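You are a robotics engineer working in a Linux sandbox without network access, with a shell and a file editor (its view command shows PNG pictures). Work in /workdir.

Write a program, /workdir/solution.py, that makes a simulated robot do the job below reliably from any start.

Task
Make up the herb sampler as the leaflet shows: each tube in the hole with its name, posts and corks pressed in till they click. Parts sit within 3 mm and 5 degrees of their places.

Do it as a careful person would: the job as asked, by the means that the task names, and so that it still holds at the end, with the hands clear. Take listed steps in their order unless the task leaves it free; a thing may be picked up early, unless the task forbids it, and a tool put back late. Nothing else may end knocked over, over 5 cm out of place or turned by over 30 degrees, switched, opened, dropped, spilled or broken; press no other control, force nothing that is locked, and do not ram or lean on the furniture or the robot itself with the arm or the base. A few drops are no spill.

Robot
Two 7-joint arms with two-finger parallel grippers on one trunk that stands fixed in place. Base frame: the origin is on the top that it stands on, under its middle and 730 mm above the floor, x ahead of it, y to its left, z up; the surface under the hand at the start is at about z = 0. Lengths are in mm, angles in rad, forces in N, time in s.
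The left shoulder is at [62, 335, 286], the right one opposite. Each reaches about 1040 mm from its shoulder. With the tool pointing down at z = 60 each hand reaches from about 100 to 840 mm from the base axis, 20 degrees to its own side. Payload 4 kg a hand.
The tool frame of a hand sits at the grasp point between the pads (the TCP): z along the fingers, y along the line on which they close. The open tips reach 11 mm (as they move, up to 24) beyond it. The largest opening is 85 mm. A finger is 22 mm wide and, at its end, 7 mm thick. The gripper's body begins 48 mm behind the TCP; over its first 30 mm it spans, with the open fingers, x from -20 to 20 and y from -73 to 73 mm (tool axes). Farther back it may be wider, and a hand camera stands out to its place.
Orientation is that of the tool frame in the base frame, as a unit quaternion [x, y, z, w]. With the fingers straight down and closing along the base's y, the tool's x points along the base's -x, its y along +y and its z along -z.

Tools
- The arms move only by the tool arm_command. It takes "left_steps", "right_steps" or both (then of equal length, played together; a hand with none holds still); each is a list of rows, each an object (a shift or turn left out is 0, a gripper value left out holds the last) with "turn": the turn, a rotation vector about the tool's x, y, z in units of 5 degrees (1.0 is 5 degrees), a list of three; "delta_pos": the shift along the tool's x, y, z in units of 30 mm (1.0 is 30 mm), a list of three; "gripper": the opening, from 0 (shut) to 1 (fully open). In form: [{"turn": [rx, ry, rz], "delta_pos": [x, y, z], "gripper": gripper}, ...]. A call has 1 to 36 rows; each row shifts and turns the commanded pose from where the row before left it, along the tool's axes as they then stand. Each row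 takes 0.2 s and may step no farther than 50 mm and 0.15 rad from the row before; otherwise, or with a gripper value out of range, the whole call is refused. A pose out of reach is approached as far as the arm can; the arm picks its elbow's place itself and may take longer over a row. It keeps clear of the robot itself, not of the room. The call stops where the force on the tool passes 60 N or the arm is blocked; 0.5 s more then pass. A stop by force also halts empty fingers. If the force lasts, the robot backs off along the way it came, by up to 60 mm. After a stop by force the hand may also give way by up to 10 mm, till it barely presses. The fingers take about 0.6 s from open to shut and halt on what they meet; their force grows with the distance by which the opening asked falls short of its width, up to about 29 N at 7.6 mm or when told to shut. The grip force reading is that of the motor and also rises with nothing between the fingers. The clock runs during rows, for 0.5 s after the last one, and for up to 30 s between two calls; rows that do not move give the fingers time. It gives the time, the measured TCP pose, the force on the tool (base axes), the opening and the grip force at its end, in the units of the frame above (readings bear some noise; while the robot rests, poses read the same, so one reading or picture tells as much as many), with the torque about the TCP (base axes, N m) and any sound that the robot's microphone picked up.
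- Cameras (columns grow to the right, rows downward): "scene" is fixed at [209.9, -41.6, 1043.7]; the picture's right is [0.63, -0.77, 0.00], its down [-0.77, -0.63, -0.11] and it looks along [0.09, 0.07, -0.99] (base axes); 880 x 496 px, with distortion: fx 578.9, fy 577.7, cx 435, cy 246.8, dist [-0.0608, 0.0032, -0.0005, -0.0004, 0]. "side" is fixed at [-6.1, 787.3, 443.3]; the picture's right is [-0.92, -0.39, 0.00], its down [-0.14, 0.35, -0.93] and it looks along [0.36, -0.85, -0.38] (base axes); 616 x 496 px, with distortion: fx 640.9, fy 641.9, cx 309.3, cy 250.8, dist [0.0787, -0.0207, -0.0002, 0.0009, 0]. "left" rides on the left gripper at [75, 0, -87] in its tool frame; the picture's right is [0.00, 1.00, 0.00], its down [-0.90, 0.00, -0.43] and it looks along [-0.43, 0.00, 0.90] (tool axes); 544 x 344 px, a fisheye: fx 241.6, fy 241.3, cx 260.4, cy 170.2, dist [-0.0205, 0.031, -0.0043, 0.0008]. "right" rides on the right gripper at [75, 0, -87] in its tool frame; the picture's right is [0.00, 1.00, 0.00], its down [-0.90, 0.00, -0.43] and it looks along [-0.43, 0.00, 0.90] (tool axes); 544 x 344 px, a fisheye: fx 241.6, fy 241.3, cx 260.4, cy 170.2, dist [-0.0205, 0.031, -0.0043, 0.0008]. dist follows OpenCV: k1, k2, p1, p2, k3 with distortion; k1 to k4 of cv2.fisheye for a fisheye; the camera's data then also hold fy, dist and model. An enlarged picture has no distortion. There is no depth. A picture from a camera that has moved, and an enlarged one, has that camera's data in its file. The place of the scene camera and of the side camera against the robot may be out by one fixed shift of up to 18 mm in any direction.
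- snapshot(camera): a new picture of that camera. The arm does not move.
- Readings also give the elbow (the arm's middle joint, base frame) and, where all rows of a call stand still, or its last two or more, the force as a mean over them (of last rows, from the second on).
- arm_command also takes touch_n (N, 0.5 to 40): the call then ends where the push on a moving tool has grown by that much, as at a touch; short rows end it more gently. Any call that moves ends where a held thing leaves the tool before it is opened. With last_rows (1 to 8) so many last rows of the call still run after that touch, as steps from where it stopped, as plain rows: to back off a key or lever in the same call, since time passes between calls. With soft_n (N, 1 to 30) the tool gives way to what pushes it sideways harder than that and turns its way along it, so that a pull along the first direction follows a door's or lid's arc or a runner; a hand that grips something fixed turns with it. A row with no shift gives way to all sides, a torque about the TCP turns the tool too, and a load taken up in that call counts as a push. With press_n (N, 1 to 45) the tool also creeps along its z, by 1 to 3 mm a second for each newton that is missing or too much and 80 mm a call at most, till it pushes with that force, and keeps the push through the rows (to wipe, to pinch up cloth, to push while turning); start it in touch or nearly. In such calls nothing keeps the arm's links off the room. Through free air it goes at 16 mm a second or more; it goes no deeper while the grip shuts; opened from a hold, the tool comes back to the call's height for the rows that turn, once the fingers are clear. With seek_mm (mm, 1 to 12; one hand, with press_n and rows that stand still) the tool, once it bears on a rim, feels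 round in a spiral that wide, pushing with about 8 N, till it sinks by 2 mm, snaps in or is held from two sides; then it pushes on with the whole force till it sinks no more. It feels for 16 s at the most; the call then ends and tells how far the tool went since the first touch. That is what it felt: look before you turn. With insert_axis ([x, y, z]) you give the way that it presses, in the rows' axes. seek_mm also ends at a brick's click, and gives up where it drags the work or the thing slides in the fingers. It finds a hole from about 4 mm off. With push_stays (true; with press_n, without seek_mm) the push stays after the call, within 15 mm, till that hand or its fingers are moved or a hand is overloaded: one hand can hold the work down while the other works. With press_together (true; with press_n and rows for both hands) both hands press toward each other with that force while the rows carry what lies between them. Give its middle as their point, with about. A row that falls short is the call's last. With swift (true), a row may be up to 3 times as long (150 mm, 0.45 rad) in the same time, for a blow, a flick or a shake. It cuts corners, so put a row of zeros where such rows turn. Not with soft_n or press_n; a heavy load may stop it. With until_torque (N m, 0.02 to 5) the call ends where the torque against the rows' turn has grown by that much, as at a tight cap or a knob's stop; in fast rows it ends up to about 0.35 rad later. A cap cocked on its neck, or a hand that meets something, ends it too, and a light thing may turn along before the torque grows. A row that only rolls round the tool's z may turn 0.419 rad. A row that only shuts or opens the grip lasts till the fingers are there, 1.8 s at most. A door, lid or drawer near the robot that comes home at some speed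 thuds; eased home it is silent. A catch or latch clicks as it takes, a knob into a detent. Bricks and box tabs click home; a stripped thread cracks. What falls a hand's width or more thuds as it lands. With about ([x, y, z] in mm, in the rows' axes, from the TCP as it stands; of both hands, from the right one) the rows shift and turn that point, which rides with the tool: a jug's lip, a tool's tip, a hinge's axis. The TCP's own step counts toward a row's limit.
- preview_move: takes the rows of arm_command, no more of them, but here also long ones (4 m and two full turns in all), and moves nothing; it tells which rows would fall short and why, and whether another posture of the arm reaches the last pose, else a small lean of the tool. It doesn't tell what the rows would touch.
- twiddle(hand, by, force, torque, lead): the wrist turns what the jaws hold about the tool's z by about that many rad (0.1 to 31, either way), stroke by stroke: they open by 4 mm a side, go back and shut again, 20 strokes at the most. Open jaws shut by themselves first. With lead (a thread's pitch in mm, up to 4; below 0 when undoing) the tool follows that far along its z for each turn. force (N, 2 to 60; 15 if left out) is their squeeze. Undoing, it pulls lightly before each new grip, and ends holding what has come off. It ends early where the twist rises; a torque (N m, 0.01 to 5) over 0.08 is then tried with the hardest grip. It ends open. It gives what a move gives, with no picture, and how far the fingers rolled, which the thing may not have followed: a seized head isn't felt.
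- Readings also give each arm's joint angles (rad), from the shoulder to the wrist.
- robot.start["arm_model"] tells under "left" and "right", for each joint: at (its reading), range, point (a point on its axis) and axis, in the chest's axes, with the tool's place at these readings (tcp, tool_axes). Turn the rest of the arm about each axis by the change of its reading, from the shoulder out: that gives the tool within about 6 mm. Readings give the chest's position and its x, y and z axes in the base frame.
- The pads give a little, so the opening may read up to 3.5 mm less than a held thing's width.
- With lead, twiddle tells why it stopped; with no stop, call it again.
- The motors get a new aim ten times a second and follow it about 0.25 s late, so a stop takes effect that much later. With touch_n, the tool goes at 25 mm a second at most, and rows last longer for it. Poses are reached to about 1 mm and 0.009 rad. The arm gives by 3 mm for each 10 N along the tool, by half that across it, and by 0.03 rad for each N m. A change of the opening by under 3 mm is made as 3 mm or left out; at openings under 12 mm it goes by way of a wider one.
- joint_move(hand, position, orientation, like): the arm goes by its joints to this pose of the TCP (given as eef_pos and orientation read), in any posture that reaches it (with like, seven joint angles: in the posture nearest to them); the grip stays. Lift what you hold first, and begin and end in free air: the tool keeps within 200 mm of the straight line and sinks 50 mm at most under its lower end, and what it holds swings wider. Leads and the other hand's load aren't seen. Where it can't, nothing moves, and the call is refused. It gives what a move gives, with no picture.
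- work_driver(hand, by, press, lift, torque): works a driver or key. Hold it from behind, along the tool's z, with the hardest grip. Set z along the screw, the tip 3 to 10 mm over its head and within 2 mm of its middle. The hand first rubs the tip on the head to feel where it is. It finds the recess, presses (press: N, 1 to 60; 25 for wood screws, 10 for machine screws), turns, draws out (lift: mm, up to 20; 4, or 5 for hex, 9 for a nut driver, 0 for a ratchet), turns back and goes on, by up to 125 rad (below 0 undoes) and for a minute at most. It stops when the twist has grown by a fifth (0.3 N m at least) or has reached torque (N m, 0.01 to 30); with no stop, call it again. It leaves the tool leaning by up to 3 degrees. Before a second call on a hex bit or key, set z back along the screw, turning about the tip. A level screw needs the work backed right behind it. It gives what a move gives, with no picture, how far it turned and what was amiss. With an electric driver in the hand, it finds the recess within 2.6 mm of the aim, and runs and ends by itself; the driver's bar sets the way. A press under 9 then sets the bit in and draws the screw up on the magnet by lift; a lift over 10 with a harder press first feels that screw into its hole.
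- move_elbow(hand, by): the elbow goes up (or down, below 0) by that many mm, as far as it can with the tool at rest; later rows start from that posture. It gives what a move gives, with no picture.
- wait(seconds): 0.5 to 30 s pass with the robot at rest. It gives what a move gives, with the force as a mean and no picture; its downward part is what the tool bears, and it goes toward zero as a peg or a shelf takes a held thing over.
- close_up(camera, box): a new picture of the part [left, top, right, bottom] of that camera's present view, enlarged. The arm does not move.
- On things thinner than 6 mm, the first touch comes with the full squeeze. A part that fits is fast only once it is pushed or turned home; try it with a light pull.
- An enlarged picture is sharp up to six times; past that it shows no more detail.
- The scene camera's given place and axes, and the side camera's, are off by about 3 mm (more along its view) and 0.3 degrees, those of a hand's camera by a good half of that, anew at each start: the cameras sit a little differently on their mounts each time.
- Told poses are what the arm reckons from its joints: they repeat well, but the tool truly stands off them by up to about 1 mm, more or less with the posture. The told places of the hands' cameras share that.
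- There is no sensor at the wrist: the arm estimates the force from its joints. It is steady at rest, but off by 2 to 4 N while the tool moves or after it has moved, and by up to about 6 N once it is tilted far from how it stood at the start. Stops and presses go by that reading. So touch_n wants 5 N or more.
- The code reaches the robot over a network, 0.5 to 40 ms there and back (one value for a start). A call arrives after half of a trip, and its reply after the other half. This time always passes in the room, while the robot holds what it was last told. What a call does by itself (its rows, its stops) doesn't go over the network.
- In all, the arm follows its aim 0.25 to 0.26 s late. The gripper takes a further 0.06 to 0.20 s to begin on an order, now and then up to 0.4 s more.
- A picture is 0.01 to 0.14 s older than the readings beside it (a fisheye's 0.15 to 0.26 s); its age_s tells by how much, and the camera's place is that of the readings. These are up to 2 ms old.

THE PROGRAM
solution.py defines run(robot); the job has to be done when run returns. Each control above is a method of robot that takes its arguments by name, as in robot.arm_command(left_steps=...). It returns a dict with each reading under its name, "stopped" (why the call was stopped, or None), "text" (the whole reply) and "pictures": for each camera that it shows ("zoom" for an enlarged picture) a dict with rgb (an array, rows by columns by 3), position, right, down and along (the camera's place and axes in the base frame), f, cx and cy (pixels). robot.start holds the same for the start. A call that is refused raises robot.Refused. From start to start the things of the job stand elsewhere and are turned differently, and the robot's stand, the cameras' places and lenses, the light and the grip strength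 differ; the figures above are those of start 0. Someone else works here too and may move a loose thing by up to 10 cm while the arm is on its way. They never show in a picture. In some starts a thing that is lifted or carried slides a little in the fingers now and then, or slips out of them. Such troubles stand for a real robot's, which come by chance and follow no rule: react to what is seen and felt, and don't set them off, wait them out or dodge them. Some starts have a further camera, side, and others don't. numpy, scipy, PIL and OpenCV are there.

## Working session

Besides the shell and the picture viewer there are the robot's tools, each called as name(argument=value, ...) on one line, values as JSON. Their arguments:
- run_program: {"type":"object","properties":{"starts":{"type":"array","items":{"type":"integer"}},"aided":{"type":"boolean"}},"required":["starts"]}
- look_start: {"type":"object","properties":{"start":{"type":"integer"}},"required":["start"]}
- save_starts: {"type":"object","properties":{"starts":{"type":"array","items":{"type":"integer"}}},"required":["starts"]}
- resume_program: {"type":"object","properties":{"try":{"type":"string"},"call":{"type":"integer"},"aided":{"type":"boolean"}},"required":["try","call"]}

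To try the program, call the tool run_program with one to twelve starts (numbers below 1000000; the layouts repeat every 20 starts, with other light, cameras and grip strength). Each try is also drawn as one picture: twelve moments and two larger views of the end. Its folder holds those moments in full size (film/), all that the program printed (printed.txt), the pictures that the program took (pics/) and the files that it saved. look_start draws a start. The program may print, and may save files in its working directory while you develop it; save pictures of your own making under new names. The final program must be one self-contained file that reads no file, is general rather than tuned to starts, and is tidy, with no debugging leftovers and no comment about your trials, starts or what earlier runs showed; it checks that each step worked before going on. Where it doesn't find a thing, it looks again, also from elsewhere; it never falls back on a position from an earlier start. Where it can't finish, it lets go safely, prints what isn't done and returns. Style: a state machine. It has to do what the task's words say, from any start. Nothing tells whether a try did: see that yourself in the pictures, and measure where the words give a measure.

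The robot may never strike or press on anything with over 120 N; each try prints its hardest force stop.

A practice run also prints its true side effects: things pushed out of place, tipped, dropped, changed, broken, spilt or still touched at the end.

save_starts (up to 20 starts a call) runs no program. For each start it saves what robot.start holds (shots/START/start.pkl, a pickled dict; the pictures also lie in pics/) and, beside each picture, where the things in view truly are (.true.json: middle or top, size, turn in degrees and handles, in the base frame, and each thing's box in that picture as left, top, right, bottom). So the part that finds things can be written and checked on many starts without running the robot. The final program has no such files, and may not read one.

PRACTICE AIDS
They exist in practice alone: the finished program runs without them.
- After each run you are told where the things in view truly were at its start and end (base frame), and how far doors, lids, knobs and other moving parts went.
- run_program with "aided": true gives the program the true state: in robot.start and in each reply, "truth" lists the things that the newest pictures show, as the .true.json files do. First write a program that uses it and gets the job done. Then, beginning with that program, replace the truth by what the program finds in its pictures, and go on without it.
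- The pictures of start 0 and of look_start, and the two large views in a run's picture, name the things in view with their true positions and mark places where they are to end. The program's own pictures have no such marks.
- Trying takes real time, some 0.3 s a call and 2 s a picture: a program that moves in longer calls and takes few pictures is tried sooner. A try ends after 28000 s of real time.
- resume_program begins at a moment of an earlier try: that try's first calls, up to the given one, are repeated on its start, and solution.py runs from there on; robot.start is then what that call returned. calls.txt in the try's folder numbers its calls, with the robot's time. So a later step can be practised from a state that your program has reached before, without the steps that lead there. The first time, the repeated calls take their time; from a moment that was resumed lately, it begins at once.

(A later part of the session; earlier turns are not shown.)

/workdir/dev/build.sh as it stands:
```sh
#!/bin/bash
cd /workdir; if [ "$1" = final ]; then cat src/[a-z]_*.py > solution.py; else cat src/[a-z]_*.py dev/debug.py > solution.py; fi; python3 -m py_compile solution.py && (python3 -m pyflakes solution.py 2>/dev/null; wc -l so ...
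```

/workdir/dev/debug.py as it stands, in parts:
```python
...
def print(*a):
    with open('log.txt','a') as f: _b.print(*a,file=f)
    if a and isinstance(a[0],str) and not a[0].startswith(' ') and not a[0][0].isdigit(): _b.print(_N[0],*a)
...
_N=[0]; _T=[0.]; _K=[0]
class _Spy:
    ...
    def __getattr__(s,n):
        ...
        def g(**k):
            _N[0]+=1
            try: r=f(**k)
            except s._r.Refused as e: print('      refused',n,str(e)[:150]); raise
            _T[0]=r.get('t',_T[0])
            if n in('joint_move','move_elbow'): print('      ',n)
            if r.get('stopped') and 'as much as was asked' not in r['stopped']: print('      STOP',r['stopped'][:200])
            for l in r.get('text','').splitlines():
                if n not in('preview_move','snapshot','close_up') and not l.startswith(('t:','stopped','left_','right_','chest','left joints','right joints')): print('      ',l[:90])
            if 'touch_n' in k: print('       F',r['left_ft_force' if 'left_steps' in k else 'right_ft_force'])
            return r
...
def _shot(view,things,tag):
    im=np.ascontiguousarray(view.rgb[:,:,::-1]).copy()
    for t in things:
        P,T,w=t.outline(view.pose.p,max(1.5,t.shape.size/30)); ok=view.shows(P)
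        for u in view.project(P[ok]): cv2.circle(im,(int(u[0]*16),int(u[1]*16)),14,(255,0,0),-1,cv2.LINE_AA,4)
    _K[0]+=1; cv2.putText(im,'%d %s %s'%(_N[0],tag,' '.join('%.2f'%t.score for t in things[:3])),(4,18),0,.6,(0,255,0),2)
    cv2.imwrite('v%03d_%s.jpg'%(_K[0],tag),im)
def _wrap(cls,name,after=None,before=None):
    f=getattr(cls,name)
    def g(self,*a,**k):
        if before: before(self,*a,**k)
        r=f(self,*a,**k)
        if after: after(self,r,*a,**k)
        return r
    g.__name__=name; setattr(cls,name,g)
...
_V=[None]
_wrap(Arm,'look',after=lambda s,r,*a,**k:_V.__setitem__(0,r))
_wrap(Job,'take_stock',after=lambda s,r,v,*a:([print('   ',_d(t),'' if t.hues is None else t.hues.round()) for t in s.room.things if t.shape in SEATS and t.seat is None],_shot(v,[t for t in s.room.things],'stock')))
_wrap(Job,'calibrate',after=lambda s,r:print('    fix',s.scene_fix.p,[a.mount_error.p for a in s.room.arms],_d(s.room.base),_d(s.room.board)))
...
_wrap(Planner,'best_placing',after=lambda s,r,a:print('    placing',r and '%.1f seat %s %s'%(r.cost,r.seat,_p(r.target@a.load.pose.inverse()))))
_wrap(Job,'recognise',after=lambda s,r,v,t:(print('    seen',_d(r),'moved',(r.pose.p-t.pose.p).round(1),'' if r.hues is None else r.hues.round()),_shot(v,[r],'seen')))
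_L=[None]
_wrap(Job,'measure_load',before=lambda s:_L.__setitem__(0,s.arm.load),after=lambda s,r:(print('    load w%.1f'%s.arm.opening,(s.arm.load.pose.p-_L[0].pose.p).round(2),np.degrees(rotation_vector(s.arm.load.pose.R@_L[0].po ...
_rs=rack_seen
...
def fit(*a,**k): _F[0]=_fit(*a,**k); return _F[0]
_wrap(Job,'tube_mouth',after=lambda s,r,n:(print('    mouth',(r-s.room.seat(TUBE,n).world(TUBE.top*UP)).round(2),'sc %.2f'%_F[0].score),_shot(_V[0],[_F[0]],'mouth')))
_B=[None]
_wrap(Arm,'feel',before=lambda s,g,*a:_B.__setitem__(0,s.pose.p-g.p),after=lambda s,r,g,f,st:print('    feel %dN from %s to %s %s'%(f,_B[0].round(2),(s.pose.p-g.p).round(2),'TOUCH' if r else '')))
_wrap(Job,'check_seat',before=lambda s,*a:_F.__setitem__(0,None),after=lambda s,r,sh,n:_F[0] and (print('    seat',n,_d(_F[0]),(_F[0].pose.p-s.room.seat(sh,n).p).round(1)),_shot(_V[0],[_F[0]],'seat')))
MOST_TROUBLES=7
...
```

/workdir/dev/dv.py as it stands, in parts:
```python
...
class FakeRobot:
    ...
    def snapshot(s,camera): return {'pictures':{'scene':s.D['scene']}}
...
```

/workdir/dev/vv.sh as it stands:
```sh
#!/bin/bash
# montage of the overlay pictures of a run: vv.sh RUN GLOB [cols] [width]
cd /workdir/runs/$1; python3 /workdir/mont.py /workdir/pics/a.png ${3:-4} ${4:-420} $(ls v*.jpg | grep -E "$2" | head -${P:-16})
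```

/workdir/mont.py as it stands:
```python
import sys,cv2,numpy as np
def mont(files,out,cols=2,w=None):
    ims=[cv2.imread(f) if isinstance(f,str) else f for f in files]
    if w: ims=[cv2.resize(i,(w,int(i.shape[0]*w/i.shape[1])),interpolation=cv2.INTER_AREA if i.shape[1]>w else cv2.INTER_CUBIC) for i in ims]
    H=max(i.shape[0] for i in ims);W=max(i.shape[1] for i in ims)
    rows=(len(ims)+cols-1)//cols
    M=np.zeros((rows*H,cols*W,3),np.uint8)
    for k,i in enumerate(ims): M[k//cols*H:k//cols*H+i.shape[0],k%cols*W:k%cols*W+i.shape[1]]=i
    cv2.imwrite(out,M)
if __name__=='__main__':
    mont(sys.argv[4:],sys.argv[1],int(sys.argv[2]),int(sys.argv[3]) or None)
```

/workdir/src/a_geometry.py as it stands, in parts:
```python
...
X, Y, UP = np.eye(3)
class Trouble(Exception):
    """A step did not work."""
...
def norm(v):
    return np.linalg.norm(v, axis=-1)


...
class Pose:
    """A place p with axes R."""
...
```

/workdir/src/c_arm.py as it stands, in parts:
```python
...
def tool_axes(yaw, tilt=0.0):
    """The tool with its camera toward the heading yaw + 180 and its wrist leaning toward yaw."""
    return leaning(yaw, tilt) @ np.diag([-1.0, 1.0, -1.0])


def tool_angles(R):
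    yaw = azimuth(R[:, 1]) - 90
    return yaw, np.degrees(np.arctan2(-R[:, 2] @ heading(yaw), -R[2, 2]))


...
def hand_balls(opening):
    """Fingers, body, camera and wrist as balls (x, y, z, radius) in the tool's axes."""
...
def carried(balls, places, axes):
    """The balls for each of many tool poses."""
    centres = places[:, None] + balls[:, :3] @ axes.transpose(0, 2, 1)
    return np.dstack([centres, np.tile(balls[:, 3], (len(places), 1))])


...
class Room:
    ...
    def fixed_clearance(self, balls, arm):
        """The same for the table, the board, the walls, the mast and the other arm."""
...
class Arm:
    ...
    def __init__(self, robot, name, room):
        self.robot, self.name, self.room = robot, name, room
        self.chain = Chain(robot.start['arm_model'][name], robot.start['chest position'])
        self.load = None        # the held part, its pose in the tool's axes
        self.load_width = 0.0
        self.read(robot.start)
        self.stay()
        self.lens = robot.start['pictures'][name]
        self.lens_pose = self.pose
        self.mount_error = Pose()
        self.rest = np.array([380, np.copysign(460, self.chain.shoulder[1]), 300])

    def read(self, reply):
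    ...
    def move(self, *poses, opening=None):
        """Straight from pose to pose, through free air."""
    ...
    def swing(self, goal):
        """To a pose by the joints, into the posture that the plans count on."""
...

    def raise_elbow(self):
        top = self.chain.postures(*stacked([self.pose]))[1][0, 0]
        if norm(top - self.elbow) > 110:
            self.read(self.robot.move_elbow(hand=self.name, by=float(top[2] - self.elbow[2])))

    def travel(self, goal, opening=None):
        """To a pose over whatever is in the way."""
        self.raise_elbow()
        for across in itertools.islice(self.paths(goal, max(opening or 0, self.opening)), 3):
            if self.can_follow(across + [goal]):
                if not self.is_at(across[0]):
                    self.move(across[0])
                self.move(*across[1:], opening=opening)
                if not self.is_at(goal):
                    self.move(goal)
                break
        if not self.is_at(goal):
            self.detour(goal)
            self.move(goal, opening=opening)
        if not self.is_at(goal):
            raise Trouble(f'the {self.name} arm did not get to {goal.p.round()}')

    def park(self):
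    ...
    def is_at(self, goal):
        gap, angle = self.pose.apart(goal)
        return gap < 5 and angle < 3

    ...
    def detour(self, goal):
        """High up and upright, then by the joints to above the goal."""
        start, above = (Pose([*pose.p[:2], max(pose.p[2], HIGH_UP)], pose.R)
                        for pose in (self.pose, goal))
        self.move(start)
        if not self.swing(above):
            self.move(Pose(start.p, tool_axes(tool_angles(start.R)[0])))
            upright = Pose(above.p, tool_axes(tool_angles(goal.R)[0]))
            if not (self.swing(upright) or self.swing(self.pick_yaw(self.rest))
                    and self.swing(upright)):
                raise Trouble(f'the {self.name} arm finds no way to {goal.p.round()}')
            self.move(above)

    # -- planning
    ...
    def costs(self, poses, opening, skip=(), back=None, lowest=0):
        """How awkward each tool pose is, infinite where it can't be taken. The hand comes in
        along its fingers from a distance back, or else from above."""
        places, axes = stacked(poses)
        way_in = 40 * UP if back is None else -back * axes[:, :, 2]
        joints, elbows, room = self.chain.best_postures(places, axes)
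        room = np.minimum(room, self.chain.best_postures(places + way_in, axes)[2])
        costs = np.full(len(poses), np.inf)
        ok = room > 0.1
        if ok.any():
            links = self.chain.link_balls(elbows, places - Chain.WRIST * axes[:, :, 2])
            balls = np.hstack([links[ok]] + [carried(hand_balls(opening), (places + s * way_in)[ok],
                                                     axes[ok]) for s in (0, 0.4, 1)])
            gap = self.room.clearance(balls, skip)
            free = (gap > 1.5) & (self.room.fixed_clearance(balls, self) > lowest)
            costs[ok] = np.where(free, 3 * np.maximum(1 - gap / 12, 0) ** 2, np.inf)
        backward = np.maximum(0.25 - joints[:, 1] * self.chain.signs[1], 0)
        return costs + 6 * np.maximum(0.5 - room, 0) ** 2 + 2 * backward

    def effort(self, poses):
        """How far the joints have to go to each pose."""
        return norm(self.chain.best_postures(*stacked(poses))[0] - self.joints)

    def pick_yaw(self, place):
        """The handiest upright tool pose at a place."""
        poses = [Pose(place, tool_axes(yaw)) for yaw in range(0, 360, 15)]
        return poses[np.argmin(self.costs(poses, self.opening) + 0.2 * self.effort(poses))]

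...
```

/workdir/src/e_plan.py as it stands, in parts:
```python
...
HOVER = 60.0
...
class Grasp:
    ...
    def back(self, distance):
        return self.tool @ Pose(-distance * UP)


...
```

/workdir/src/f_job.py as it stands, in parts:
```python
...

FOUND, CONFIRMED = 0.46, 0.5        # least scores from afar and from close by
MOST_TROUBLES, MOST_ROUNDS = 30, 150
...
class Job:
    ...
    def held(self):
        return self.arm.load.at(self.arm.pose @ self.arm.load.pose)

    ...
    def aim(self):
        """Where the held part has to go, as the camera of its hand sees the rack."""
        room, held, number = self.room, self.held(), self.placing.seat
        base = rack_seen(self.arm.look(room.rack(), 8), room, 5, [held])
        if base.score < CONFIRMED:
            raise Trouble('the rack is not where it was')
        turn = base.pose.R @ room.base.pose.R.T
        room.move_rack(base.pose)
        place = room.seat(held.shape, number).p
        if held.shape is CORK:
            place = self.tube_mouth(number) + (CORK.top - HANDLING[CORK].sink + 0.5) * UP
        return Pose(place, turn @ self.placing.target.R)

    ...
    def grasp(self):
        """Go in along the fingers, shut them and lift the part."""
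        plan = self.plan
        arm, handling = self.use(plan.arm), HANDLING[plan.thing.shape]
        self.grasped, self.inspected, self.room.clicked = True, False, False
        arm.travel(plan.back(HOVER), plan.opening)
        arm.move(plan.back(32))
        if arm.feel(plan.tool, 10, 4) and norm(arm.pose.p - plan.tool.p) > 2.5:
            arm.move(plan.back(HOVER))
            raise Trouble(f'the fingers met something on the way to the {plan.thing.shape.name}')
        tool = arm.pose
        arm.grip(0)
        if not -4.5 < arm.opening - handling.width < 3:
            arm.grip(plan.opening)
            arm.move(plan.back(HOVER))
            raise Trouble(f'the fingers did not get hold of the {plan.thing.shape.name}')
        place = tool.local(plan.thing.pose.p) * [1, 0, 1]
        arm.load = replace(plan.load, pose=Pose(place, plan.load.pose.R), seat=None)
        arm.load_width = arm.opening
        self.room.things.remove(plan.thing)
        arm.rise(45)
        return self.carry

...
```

View /workdir/runs/023_start100/film.png

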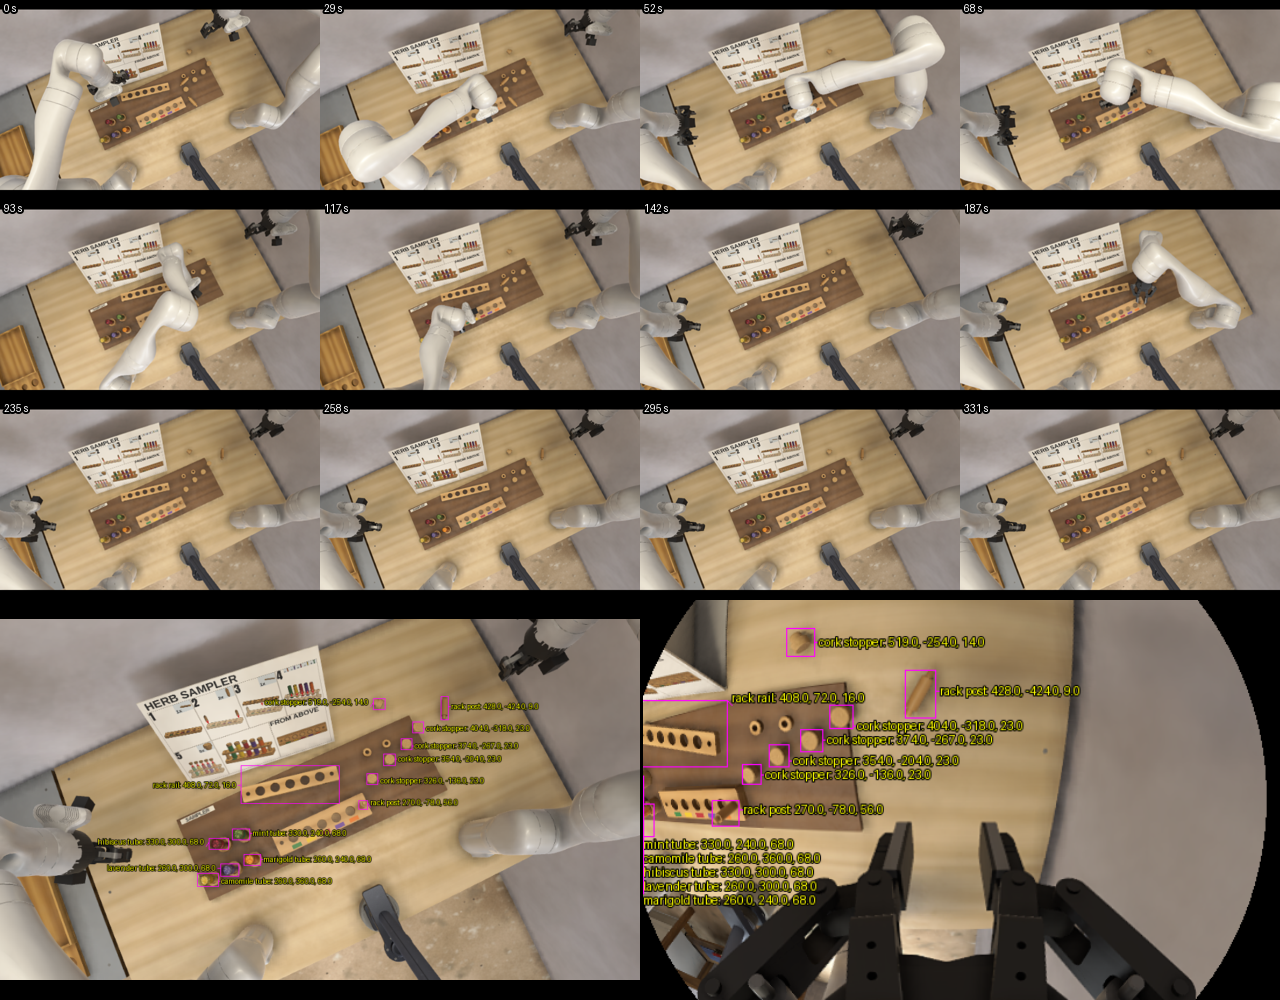

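```bash
cd /workdir; grep -v '^       F' runs/023_start103/log.txt | cut -c1-200 | awk '/CHOOSE/{c++} {print}' | sed -n '1,16p'; grep -n -B6 -A60 'is not where it was' runs/023_start103/log.txt | grep -v '       F' | cut -c1-170 | grep -vE 'seat [0-9] ' | head -90; ls runs/023_start103/*.jpg | tail -50 | xargs -n1 basename | tr '\n' ' '
```

```text
0 t0 c0 SET_UP
    rail [437.5 171.1  16. ] tilt 0.0 az -93 sc 0.94 
    tube [263.9 405.7  67.5] tilt 0.0 az 0 sc 0.66 [ 61.   1.  49. 120.  17.]
    tube [263.5 285.5  67.5] tilt 0.0 az 0 sc 0.62 [ 75.  15.  35. 105.   2.]
    tube [333.8 345.3  67.5] tilt 0.0 az 0 sc 0.58 [109.  49.   1.  71.  32.]
    tube [263.7 345.5  67.5] tilt 0.0 az 0 sc 0.57 [159.  99.  50.  21.  82.]
    tube [333.5 285.3  67.5] tilt 0.0 az 0 sc 0.56 [ 12.  48.  98. 168.  66.]
    cork [ 375.2 -140.9   23. ] tilt 0.0 az 0 sc 0.79 
    cork [ 323.7 -207.7   23. ] tilt 0.0 az 0 sc 0.73 
    cork [273.3 -80.6  23. ] tilt 0.0 az 0 sc 0.72 
    post [ 398.2 -232.1   19. ] tilt 90.0 az -83 sc 0.71 
    cork [ 441.  -255.3   23. ] tilt 0.0 az 0 sc 0.69 
    post [349.8 -68.8  19. ] tilt 90.0 az -33 sc 0.54 
21 t8 c14 CALIBRATE
       move_elbow
    fix [-2.41  5.66 -6.45] [array([-0.87, -0.96,  0.99]), array([-1.71,  1.78,  1.15])] base [269.4  90.7  21. ] tilt 0.0 az -90 sc 0.92 board [330.5  91.    5. ] tilt 0.0 az 90 sc 0.67
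336-    feel 26N from [-0.43  0.05 23.01] to [ 0.87  1.75 12.91] 
337-496 t568 c52 CHOOSE
338-    plan 14.3 right [473.5   5.   31.7] (-3,0) open 42 cork [468.2   5.3  13.9] tilt 90.0 az -3 sc 0.50 herb None
339-496 t568 c52 APPROACH
340-    seen cork [468.1   5.8  13.6] tilt 90.0 az -2 sc 0.49 moved [-0.1  0.5 -0.4] 
341:approach: the cork is not where it was
342-501 t573 c54 RECOVER
343-503 t576 c54 SURVEY
344-522 t584 c59 CALIBRATE
345-    fix [-2.41  5.66 -6.45] [array([-0.87, -0.96,  0.99]), array([-1.71,  1.78,  1.15])] base [271.9  91.6  21. ] tilt 0.0 az -90 sc 0.92 board [330.5  91.    5. ] ti
346-522 t584 c59 CHOOSE
347-522 t584 c59 INSPECT
361-553 t610 c60 CHOOSE
362-553 t610 c60 SEARCH
363-604 t681 c80 CHOOSE
364-604 t681 c80 FINISH
365-Not done: 1 of 5 corks not in place.
366-END calls 606 t 685.1
v026_stock.jpg v027_seen.jpg v028_load.jpg v029_rack.jpg v030_seen.jpg v031_load.jpg v032_rack.jpg v033_seen.jpg v034_load.jpg v035_rack.jpg v036_mouth.jpg v037_seen.jpg v038_load.jpg v039_rack.jpg v040_mouth.jpg v041_seen.jpg v042_load.jpg v043_rack.jpg v044_mouth.jpg v045_load.jpg v046_rack.jpg v047_mouth.jpg v048_seen.jpg v049_load.jpg v050_rack.jpg v051_mouth.jpg v052_seen.jpg v053_stock.jpg v054_seat.jpg v055_seat.jpg v056_seat.jpg v057_seat.jpg v058_seat.jpg v059_seat.jpg v060_seat.jpg v061_seat.jpg v062_seat.jpg v063_seat.jpg v064_seat.jpg v065_seat.jpg v066_seat.jpg v067_stock.jpg v068_stock.jpg v069_stock.jpg v070_stock.jpg v071_stock.jpg v072_stock.jpg v073_stock.jpg v074_stock.jpg v075_stock.jpg 
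```

```bash
cd /workdir; dev/vv.sh 023_start103 'v05[23]|v06[78]' 2 800; grep -h -E '^    seen' runs/023*/log.txt runs/022*/log.txt | awk '{print $2}' | sort | uniq -c; grep -h -E '^    seen cork' runs/023*/log.txt | sed 's/.*tilt/tilt/' | cut -c1-60 | sort | awk '{printf "%s %s %s; ", $2,$5,$6}'
```

```text
     32 cork
     28 post
      6 rail
     25 tube
0.0 sc 0.63; 0.0 sc 0.65; 0.0 sc 0.65; 0.0 sc 0.67; 0.0 sc 0.69; 0.0 sc 0.69; 0.0 sc 0.71; 0.0 sc 0.73; 0.0 sc 0.73; 0.0 sc 0.77; 0.0 sc 0.78; 0.0 sc 0.79; 0.0 sc 0.79; 0.0 sc 0.81; 0.0 sc 0.81; 0.0 sc 0.81; 0.0 sc 0.81; 0.0 sc 0.82; 180.0 sc 0.56; 180.0 sc 0.61; 180.0 sc 0.62; 90.0 sc 0.49; 90.0 sc 0.69; 90.0 sc 0.70; 90.0 sc 0.57; 90.0 sc 0.73; 
```

View /workdir/pics/a.png

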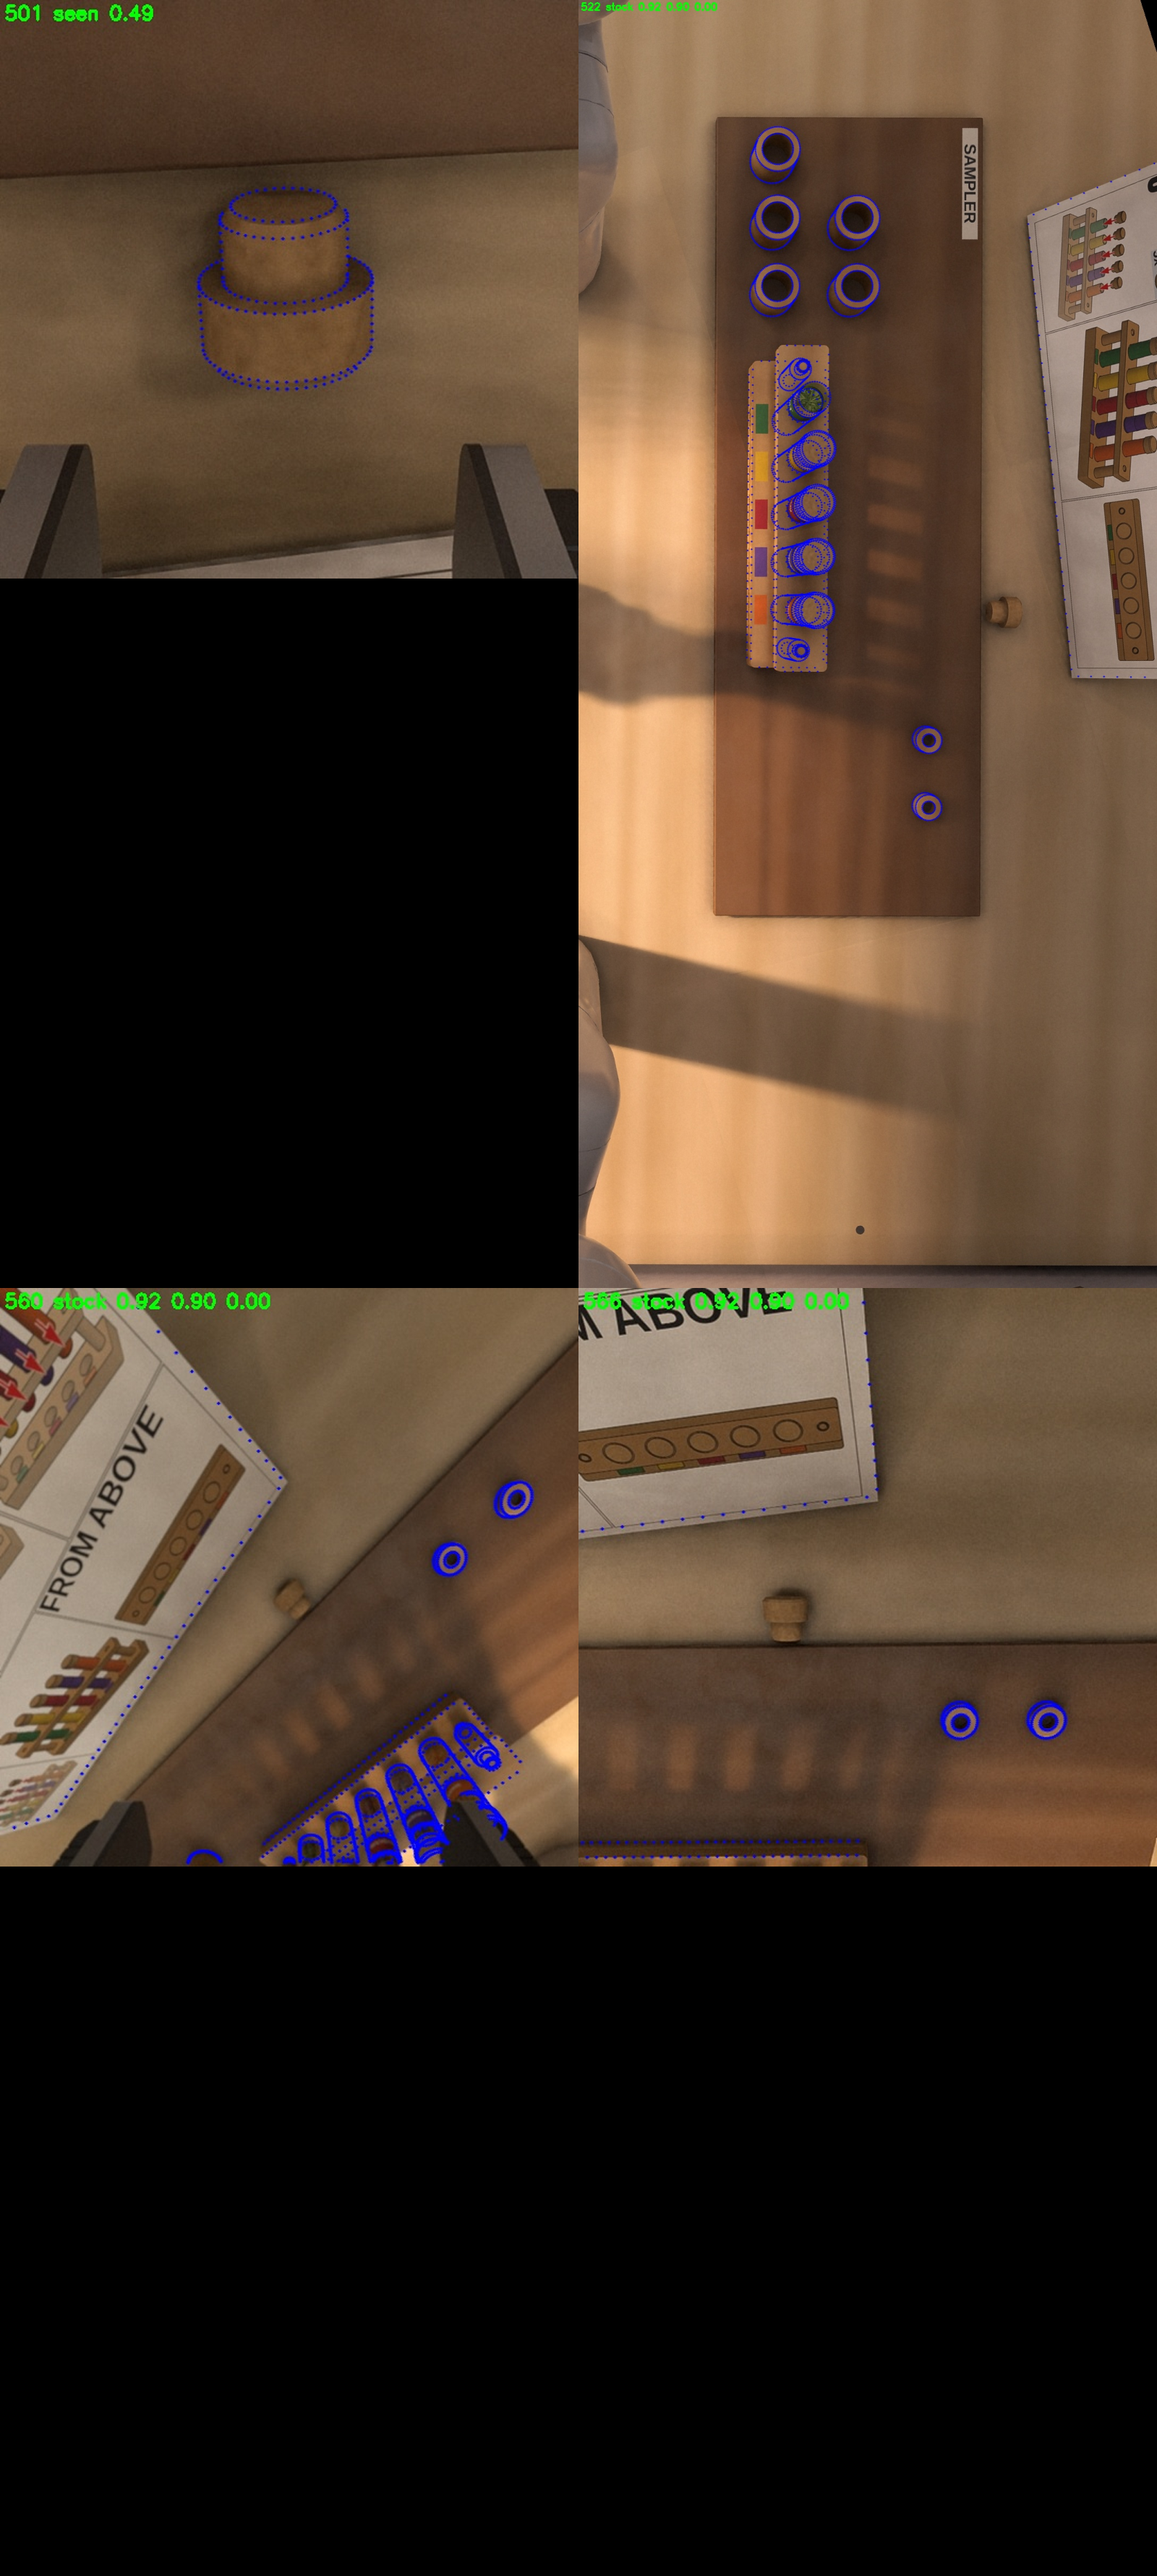

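```bash
cd /workdir; df -h . | tail -1; du -sh runs/023_start103 runs; ls runs/023_start103/pics | sed -n '1,8p;200,206p'; cat runs/023_start103/pics/$(ls runs/023_start103/pics | grep json | sed -n 100p); cat dev/tools.py mont.py; grep -n -E 'close_up|snapshot' runs/023_start103/calls.txt | head -30 | tr '\n' ';'
```

```text
/dev/vda        252G  2.9G   79G   4% /
74M	runs/023_start103
1.3G	runs
000_left.json
000_left.png
000_right.json
000_right.png
000_scene.json
000_scene.png
000_side.json
000_side.png
557_zoom.png
558_zoom.json
558_zoom.png
559_zoom.json
559_zoom.png
560_zoom.json
560_zoom.png
{"position": [80.6, 6.8, 1022.7], "right": [0.3005, -0.9538, 0.0], "down": [-0.9371, -0.2952, -0.1863], "along": [0.1777, 0.056, -0.9825], "f": 2314.2, "cx": 840.8, "cy": 480.9, "age_s": 0.071}import json,glob,sys,os
sys.path.insert(0,'/workdir'); sys.path.insert(0,'/workdir/dev')
import numpy as np, cv2
from lib import project
from mont import mont
def load(f):
    f=f[:-4] if f.endswith('.png') else f
    p={k:(np.array(v,float) if isinstance(v,list) else v) for k,v in json.load(open(f+'.json')).items()}
    p['rgb']=cv2.imread(f+'.png')[:,:,::-1].copy(); return p
def ortho(p,x0,x1,y0,y1,z,s):
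    X,Y=np.meshgrid(np.arange(x1,x0,-1/s),np.arange(y1,y0,-1/s),indexing='ij')
    u=project(p,np.stack([X,Y,0*X+z],-1)).astype(np.float32)
    return cv2.remap(p['rgb'],u[...,0],u[...,1],cv2.INTER_LINEAR)
def truth(s):
    T={}
    for f in glob.glob(f'/workdir/shots/{s}/pics/*.true.json'):
        for t in json.load(open(f))['things']: T[(t['name'],tuple(t['centre']))]=t
    return list(T.values())
import sys,cv2,numpy as np
def mont(files,out,cols=2,w=None):
    ims=[cv2.imread(f) if isinstance(f,str) else f for f in files]
    if w: ims=[cv2.resize(i,(w,int(i.shape[0]*w/i.shape[1])),interpolation=cv2.INTER_AREA if i.shape[1]>w else cv2.INTER_CUBIC) for i in ims]
    H=max(i.shape[0] for i in ims);W=max(i.shape[1] for i in ims)
    rows=(len(ims)+cols-1)//cols
    M=np.zeros((rows*H,cols*W,3),np.uint8)
    for k,i in enumerate(ims): M[k//cols*H:k//cols*H+i.shape[0],k%cols*W:k%cols*W+i.shape[1]]=i
    cv2.imwrite(out,M)
if __name__=='__main__':
    mont(sys.argv[4:],sys.argv[1],int(sys.argv[2]),int(sys.argv[3]) or None)
7:7 7.6 s snapshot;8:8 7.6 s close_up;9:9 7.7 s close_up;10:10 7.8 s close_up;11:11 7.8 s close_up;12:12 7.9 s close_up;13:13 8.0 s close_up;14:14 8.1 s close_up;15:15 8.1 s close_up;16:16 8.2 s close_up;17:17 8.3 s close_up;18:18 8.3 s close_up;19:19 8.4 s close_up;20:20 8.5 s close_up;21:21 8.5 s close_up;26:26 27.3 s close_up;30:30 32.5 s close_up;34:34 36.8 s close_up;36:36 38.1 s snapshot;38:38 39.2 s close_up;46:46 49.8 s close_up;51:51 55.6 s close_up;55:55 60.1 s close_up;57:57 61.3 s snapshot;59:59 62.5 s close_up;64:64 68.9 s close_up;68:68 73.6 s close_up;72:72 79.0 s close_up;76:76 84.5 s close_up;81:81 98.0 s close_up;
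```

```bash
cd /workdir; cat > solution.py <<'E'
def run(robot):
    s=robot.start
    print([(k,s[k]) for k in s if k.startswith('right_')])
    robot.snapshot(camera='scene')
E
```

```text
(no output)
```

resume_program(try="023_start100", call=101)

```text
start 100: the program ran to its end; ended at 135 s after 1 calls; force stops 0; side effects: none; picture: runs/024_start100/film.png
truly, at the start (base frame, mm): rack rail middle [408.0, 72.0, 16.0], turned -101.0 degrees; mint tube middle [330.0, 240.0, 68.0], turned -120.0 degrees; camomile tube middle [260.0, 360.0, 68.0], turned -105.0 degrees; hibiscus tube middle [330.0, 300.0, 68.0], turned -90.0 degrees; lavender tube middle [260.0, 300.0, 68.0], turned -75.0 degrees; marigold tube middle [260.0, 240.0, 68.0], turned -60.0 degrees; rack post middle [371.0, -151.0, 19.0], turned -162.0 degrees; rack post middle [250.0, -142.0, 19.0], turned 113.0 degrees; cork stopper middle [404.0, -318.0, 23.0], turned -164.0 degrees; cork stopper middle [354.0, -204.0, 23.0], turned 152.0 degrees; cork stopper middle [374.0, -267.0, 23.0], turned -65.0 degrees; cork stopper middle [326.0, -136.0, 23.0], turned -109.0 degrees; cork stopper middle [519.0, -254.0, 14.0], turned 124.0 degrees; herb sampler leaflet middle [588.0, 105.0, 133.0], turned -96.0 degrees; sampler board middle [330.0, 40.0, 19.0], turned -90.0 degrees; rack base middle [270.0, 40.0, 21.0], turned -90.0 degrees
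truly, at the end (base frame, mm): rack rail middle [408.0, 72.0, 16.0], turned -101.0 degrees; mint tube middle [330.0, 240.0, 68.0], turned -120.0 degrees; camomile tube middle [260.0, 360.0, 68.0], turned -105.0 degrees; hibiscus tube middle [330.0, 300.0, 68.0], turned -90.0 degrees; lavender tube middle [260.0, 300.0, 68.0], turned -75.0 degrees; marigold tube middle [260.0, 240.0, 68.0], turned -60.0 degrees; rack post middle [369.0, -151.0, 19.0], turned -159.0 degrees; rack post middle [271.0, 158.0, 56.0], turned -63.0 degrees; cork stopper middle [404.0, -318.0, 23.0], turned -164.0 degrees; cork stopper middle [354.0, -204.0, 23.0], turned 152.0 degrees; cork stopper middle [374.0, -267.0, 23.0], turned -65.0 degrees; cork stopper middle [326.0, -136.0, 23.0], turned -109.0 degrees; cork stopper middle [519.0, -254.0, 14.0], turned 124.0 degrees; rack base middle [270.0, 40.0, 21.0], turned -90.0 degrees; sampler board middle [330.0, 40.0, 19.0], turned -90.0 degrees
[('right_eef_pos', [386.1, -264.0, 298.1]), ('right_orientation', [0.917, 0.277, 0.276, -0.074]), ('right_ft_force', [-0.3, 1.6, 0.4]), ('right_ft_torque', [-0.23, 0.13, -0.13]), ('right_gripper_width', 24.8), ('right_grip_force', 0.0), ('right_joint angles', [1.419, -0.639, 0.86, 2.283, 0.663, 0.778, -0.295]), ('right_elbow', [30.2, -574.9, 627.0])]
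```

```bash
cd /workdir; python3 - <<'E'
p='/workdir/src/c_arm.py'; s=open(p).read()
s=s.replace("""        if norm(top - self.elbow) > 110:
""","""        if norm(top - self.elbow) > 70:
""")
s=s.replace('''    def raise_elbow(self):
''','''    def raise_elbow(self):
        """Left to itself the elbow drifts sideways, toward the wall or the mast."""
''')
s=s.replace("""                self.move(*across[1:], opening=opening)
                if not self.is_at(goal):
                    self.move(goal)
                break
        if not self.is_at(goal):
            self.detour(goal)
            self.move(goal, opening=opening)
        if not self.is_at(goal):
            raise Trouble(f'the {self.name} arm did not get to {goal.p.round()}')
""","""                for first in range(1, len(across), 7):
                    self.move(*across[first:first + 7], opening=opening)
                    self.raise_elbow()
                if not self.is_at(goal):
                    self.move(goal)
                break
        if not self.is_at(goal) and self.detour(goal):
            self.move(goal, opening=opening)
        if not self.is_at(goal):
            self.shunned.append(goal)
            raise Trouble(f'the {self.name} arm did not get to {goal.p.round()}')
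""")
s=s.replace("""        self.move(start)
        if not self.swing(above):
            self.move(Pose(start.p, tool_axes(tool_angles(start.R)[0])))
            upright = Pose(above.p, tool_axes(tool_angles(goal.R)[0]))
            if not (self.swing(upright) or self.swing(self.pick_yaw(self.rest))
                    and self.swing(upright)):
                raise Trouble(f'the {self.name} arm finds no way to {goal.p.round()}')
            self.move(above)
""","""        self.move(start)
        if self.swing(above):
            return True
        self.move(Pose(start.p, tool_axes(tool_angles(start.R)[0])))
        upright = Pose(above.p, tool_axes(tool_angles(goal.R)[0]))
        if self.swing(upright) or self.swing(self.pick_yaw(self.rest)) and self.swing(upright):
            self.move(above)
        return self.is_at(above)
""")
s=s.replace('''        """High up and upright, then by the joints to above the goal."""''','''        """High up, then by the joints to above the goal; tells whether it got there."""''')
s=s.replace("""        self.load_width = 0.0
""","""        self.load_width = 0.0
        self.shunned = []       # tool poses that did not work
""")
s=s.replace("""            free = (gap > 1.5) & (self.room.fixed_clearance(balls, self) > lowest)
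            costs[ok] = np.where(free, 3 * np.maximum(1 - gap / 12, 0) ** 2, np.inf)
""","""            free = (gap > 1.5) & (self.room.fixed_clearance(balls, self) > lowest)
            overhead = carried(hand_balls(opening), (places + way_in)[ok] * [1, 1, 0] + self.rest * UP,
                               axes[ok])
            free &= self.room.fixed_clearance(overhead, self) > 20
            costs[ok] = np.where(free, 3 * np.maximum(1 - gap / 12, 0) ** 2, np.inf)
        for pose in self.shunned:
            costs += 6 * (norm(places - pose.p) < 120) * ((axes * pose.R).sum((1, 2)) > 2.6)
""")
open(p,'w').write(s)

p='/workdir/dev/debug.py'; s=open(p).read()
s=s.replace("""            if 'touch_n' in k:""","""            if 'left_elbow' in r:
                with open('arms.txt','a') as f: _b.print(_N[0],n,len(k.get('left_steps',k.get('right_steps',[]))),*[x for h in('left','right') for x in r[h+'_eef_pos']+r[h+'_orientation']+r[h+'_elbow']+r[h+'_joint angles']],file=f)
            if 'touch_n' in k:""")
s=s.replace("if n in('joint_move','move_elbow'): print('      ',n)","if n in('joint_move',): print('      ',n)")
s=s.replace("'left joints','right joints')","'left joints','right joints','hardest press','stops so far')")
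s=s.replace("def _wrap(cls","""def _ser(t): return t and dict(shape=t.shape.name,p=t.pose.p,R=t.pose.R,score=t.score,hues=t.hues,herb=t.herb,top_known=t.top_known,seat=t.seat,done=t.done)
def _dump(job,view,tag,**k):
    pal={n:(p.wood,p.labels) for n,p in job.palettes.items()}
    pic=dict(view.picture); pic['rgb']=cv2.imencode('.png',view.rgb)[1]
    _pk.dump(dict(picture=pic,pose=(view.pose.p,view.pose.R),blockers=view.blockers,things=[_ser(t) for t in job.room.things],board=_ser(job.room.board),pal=pal,arm=job.arm.name,tool=(job.arm.pose.p,job.arm.pose.R),call=_N[0],**k),open('d%03d_%s.pkl'%(_K[0],tag),'wb'))
def _wrap(cls""")
s=s.replace("_shot(v,[t for t in s.room.things],'stock')))","_shot(v,[t for t in s.room.things],'stock'),_dump(s,v,'stock',args=a)))")
s=s.replace("_shot(v,[r],'seen')))","_shot(v,[r],'seen'),_dump(s,v,'seen',index=s.room.things.index(t),result=_ser(r))))")
s=s.replace("_shot(_V[0],[s.held()],'load')))","_shot(_V[0],[s.held()],'load'),_dump(s,_V[0],'load',before=_ser(_L[0]),result=_ser(s.arm.load))))")
s=s.replace("_shot(_V[0],[_F[0]],'mouth')))","_shot(_V[0],[_F[0]],'mouth'),_dump(s,_V[0],'mouth',result=_ser(_F[0]),held=_ser(s.held()))))")
s=s.replace("_shot(_V[0],[_F[0]],'seat')))","_shot(_V[0],[_F[0]],'seat'),_dump(s,_V[0],'seat',result=_ser(_F[0]))))")
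open(p,'w').write(s)

p='/workdir/src/f_job.py'; s=open(p).read()
s=s.replace("FOUND, CONFIRMED = 0.46, 0.5 ","FOUND, CONFIRMED = 0.46, 0.4 ")
s=s.replace("""            arm.move(plan.back(HOVER))
            raise Trouble(f'the fingers met""","""            arm.shunned.append(plan.tool)
            arm.move(plan.back(HOVER))
            raise Trouble(f'the fingers met""")
open(p,'w').write(s)
E
sed -i 's/base.score < CONFIRMED/base.score < 0.5/' src/f_job.py; dev/build.sh; python3 dev/t11.py | head -4
```

```text
1800 solution.py
330 -10 0 (np.float64(17.096285864695698), 'left', array([274.34,  91.8 ,  66.77]), (np.float64(-75.00000000000003), np.float64(45.0)))
    2.0340766096388982 [ 330.   -319.23   35.77] (np.float64(-90.00000000000001), np.float64(-44.99999999999999))
330 -10 1 (np.float64(16.8782107731714), 'right', array([ 273.78, -113.9 ,   68.69]), (np.float64(75.00000000000003), np.float64(38.0)))
    2.107217324418827 [ 276.34 -320.99   33.6 ] (np.float64(-240.00000000000003), np.float64(-52.0))
```

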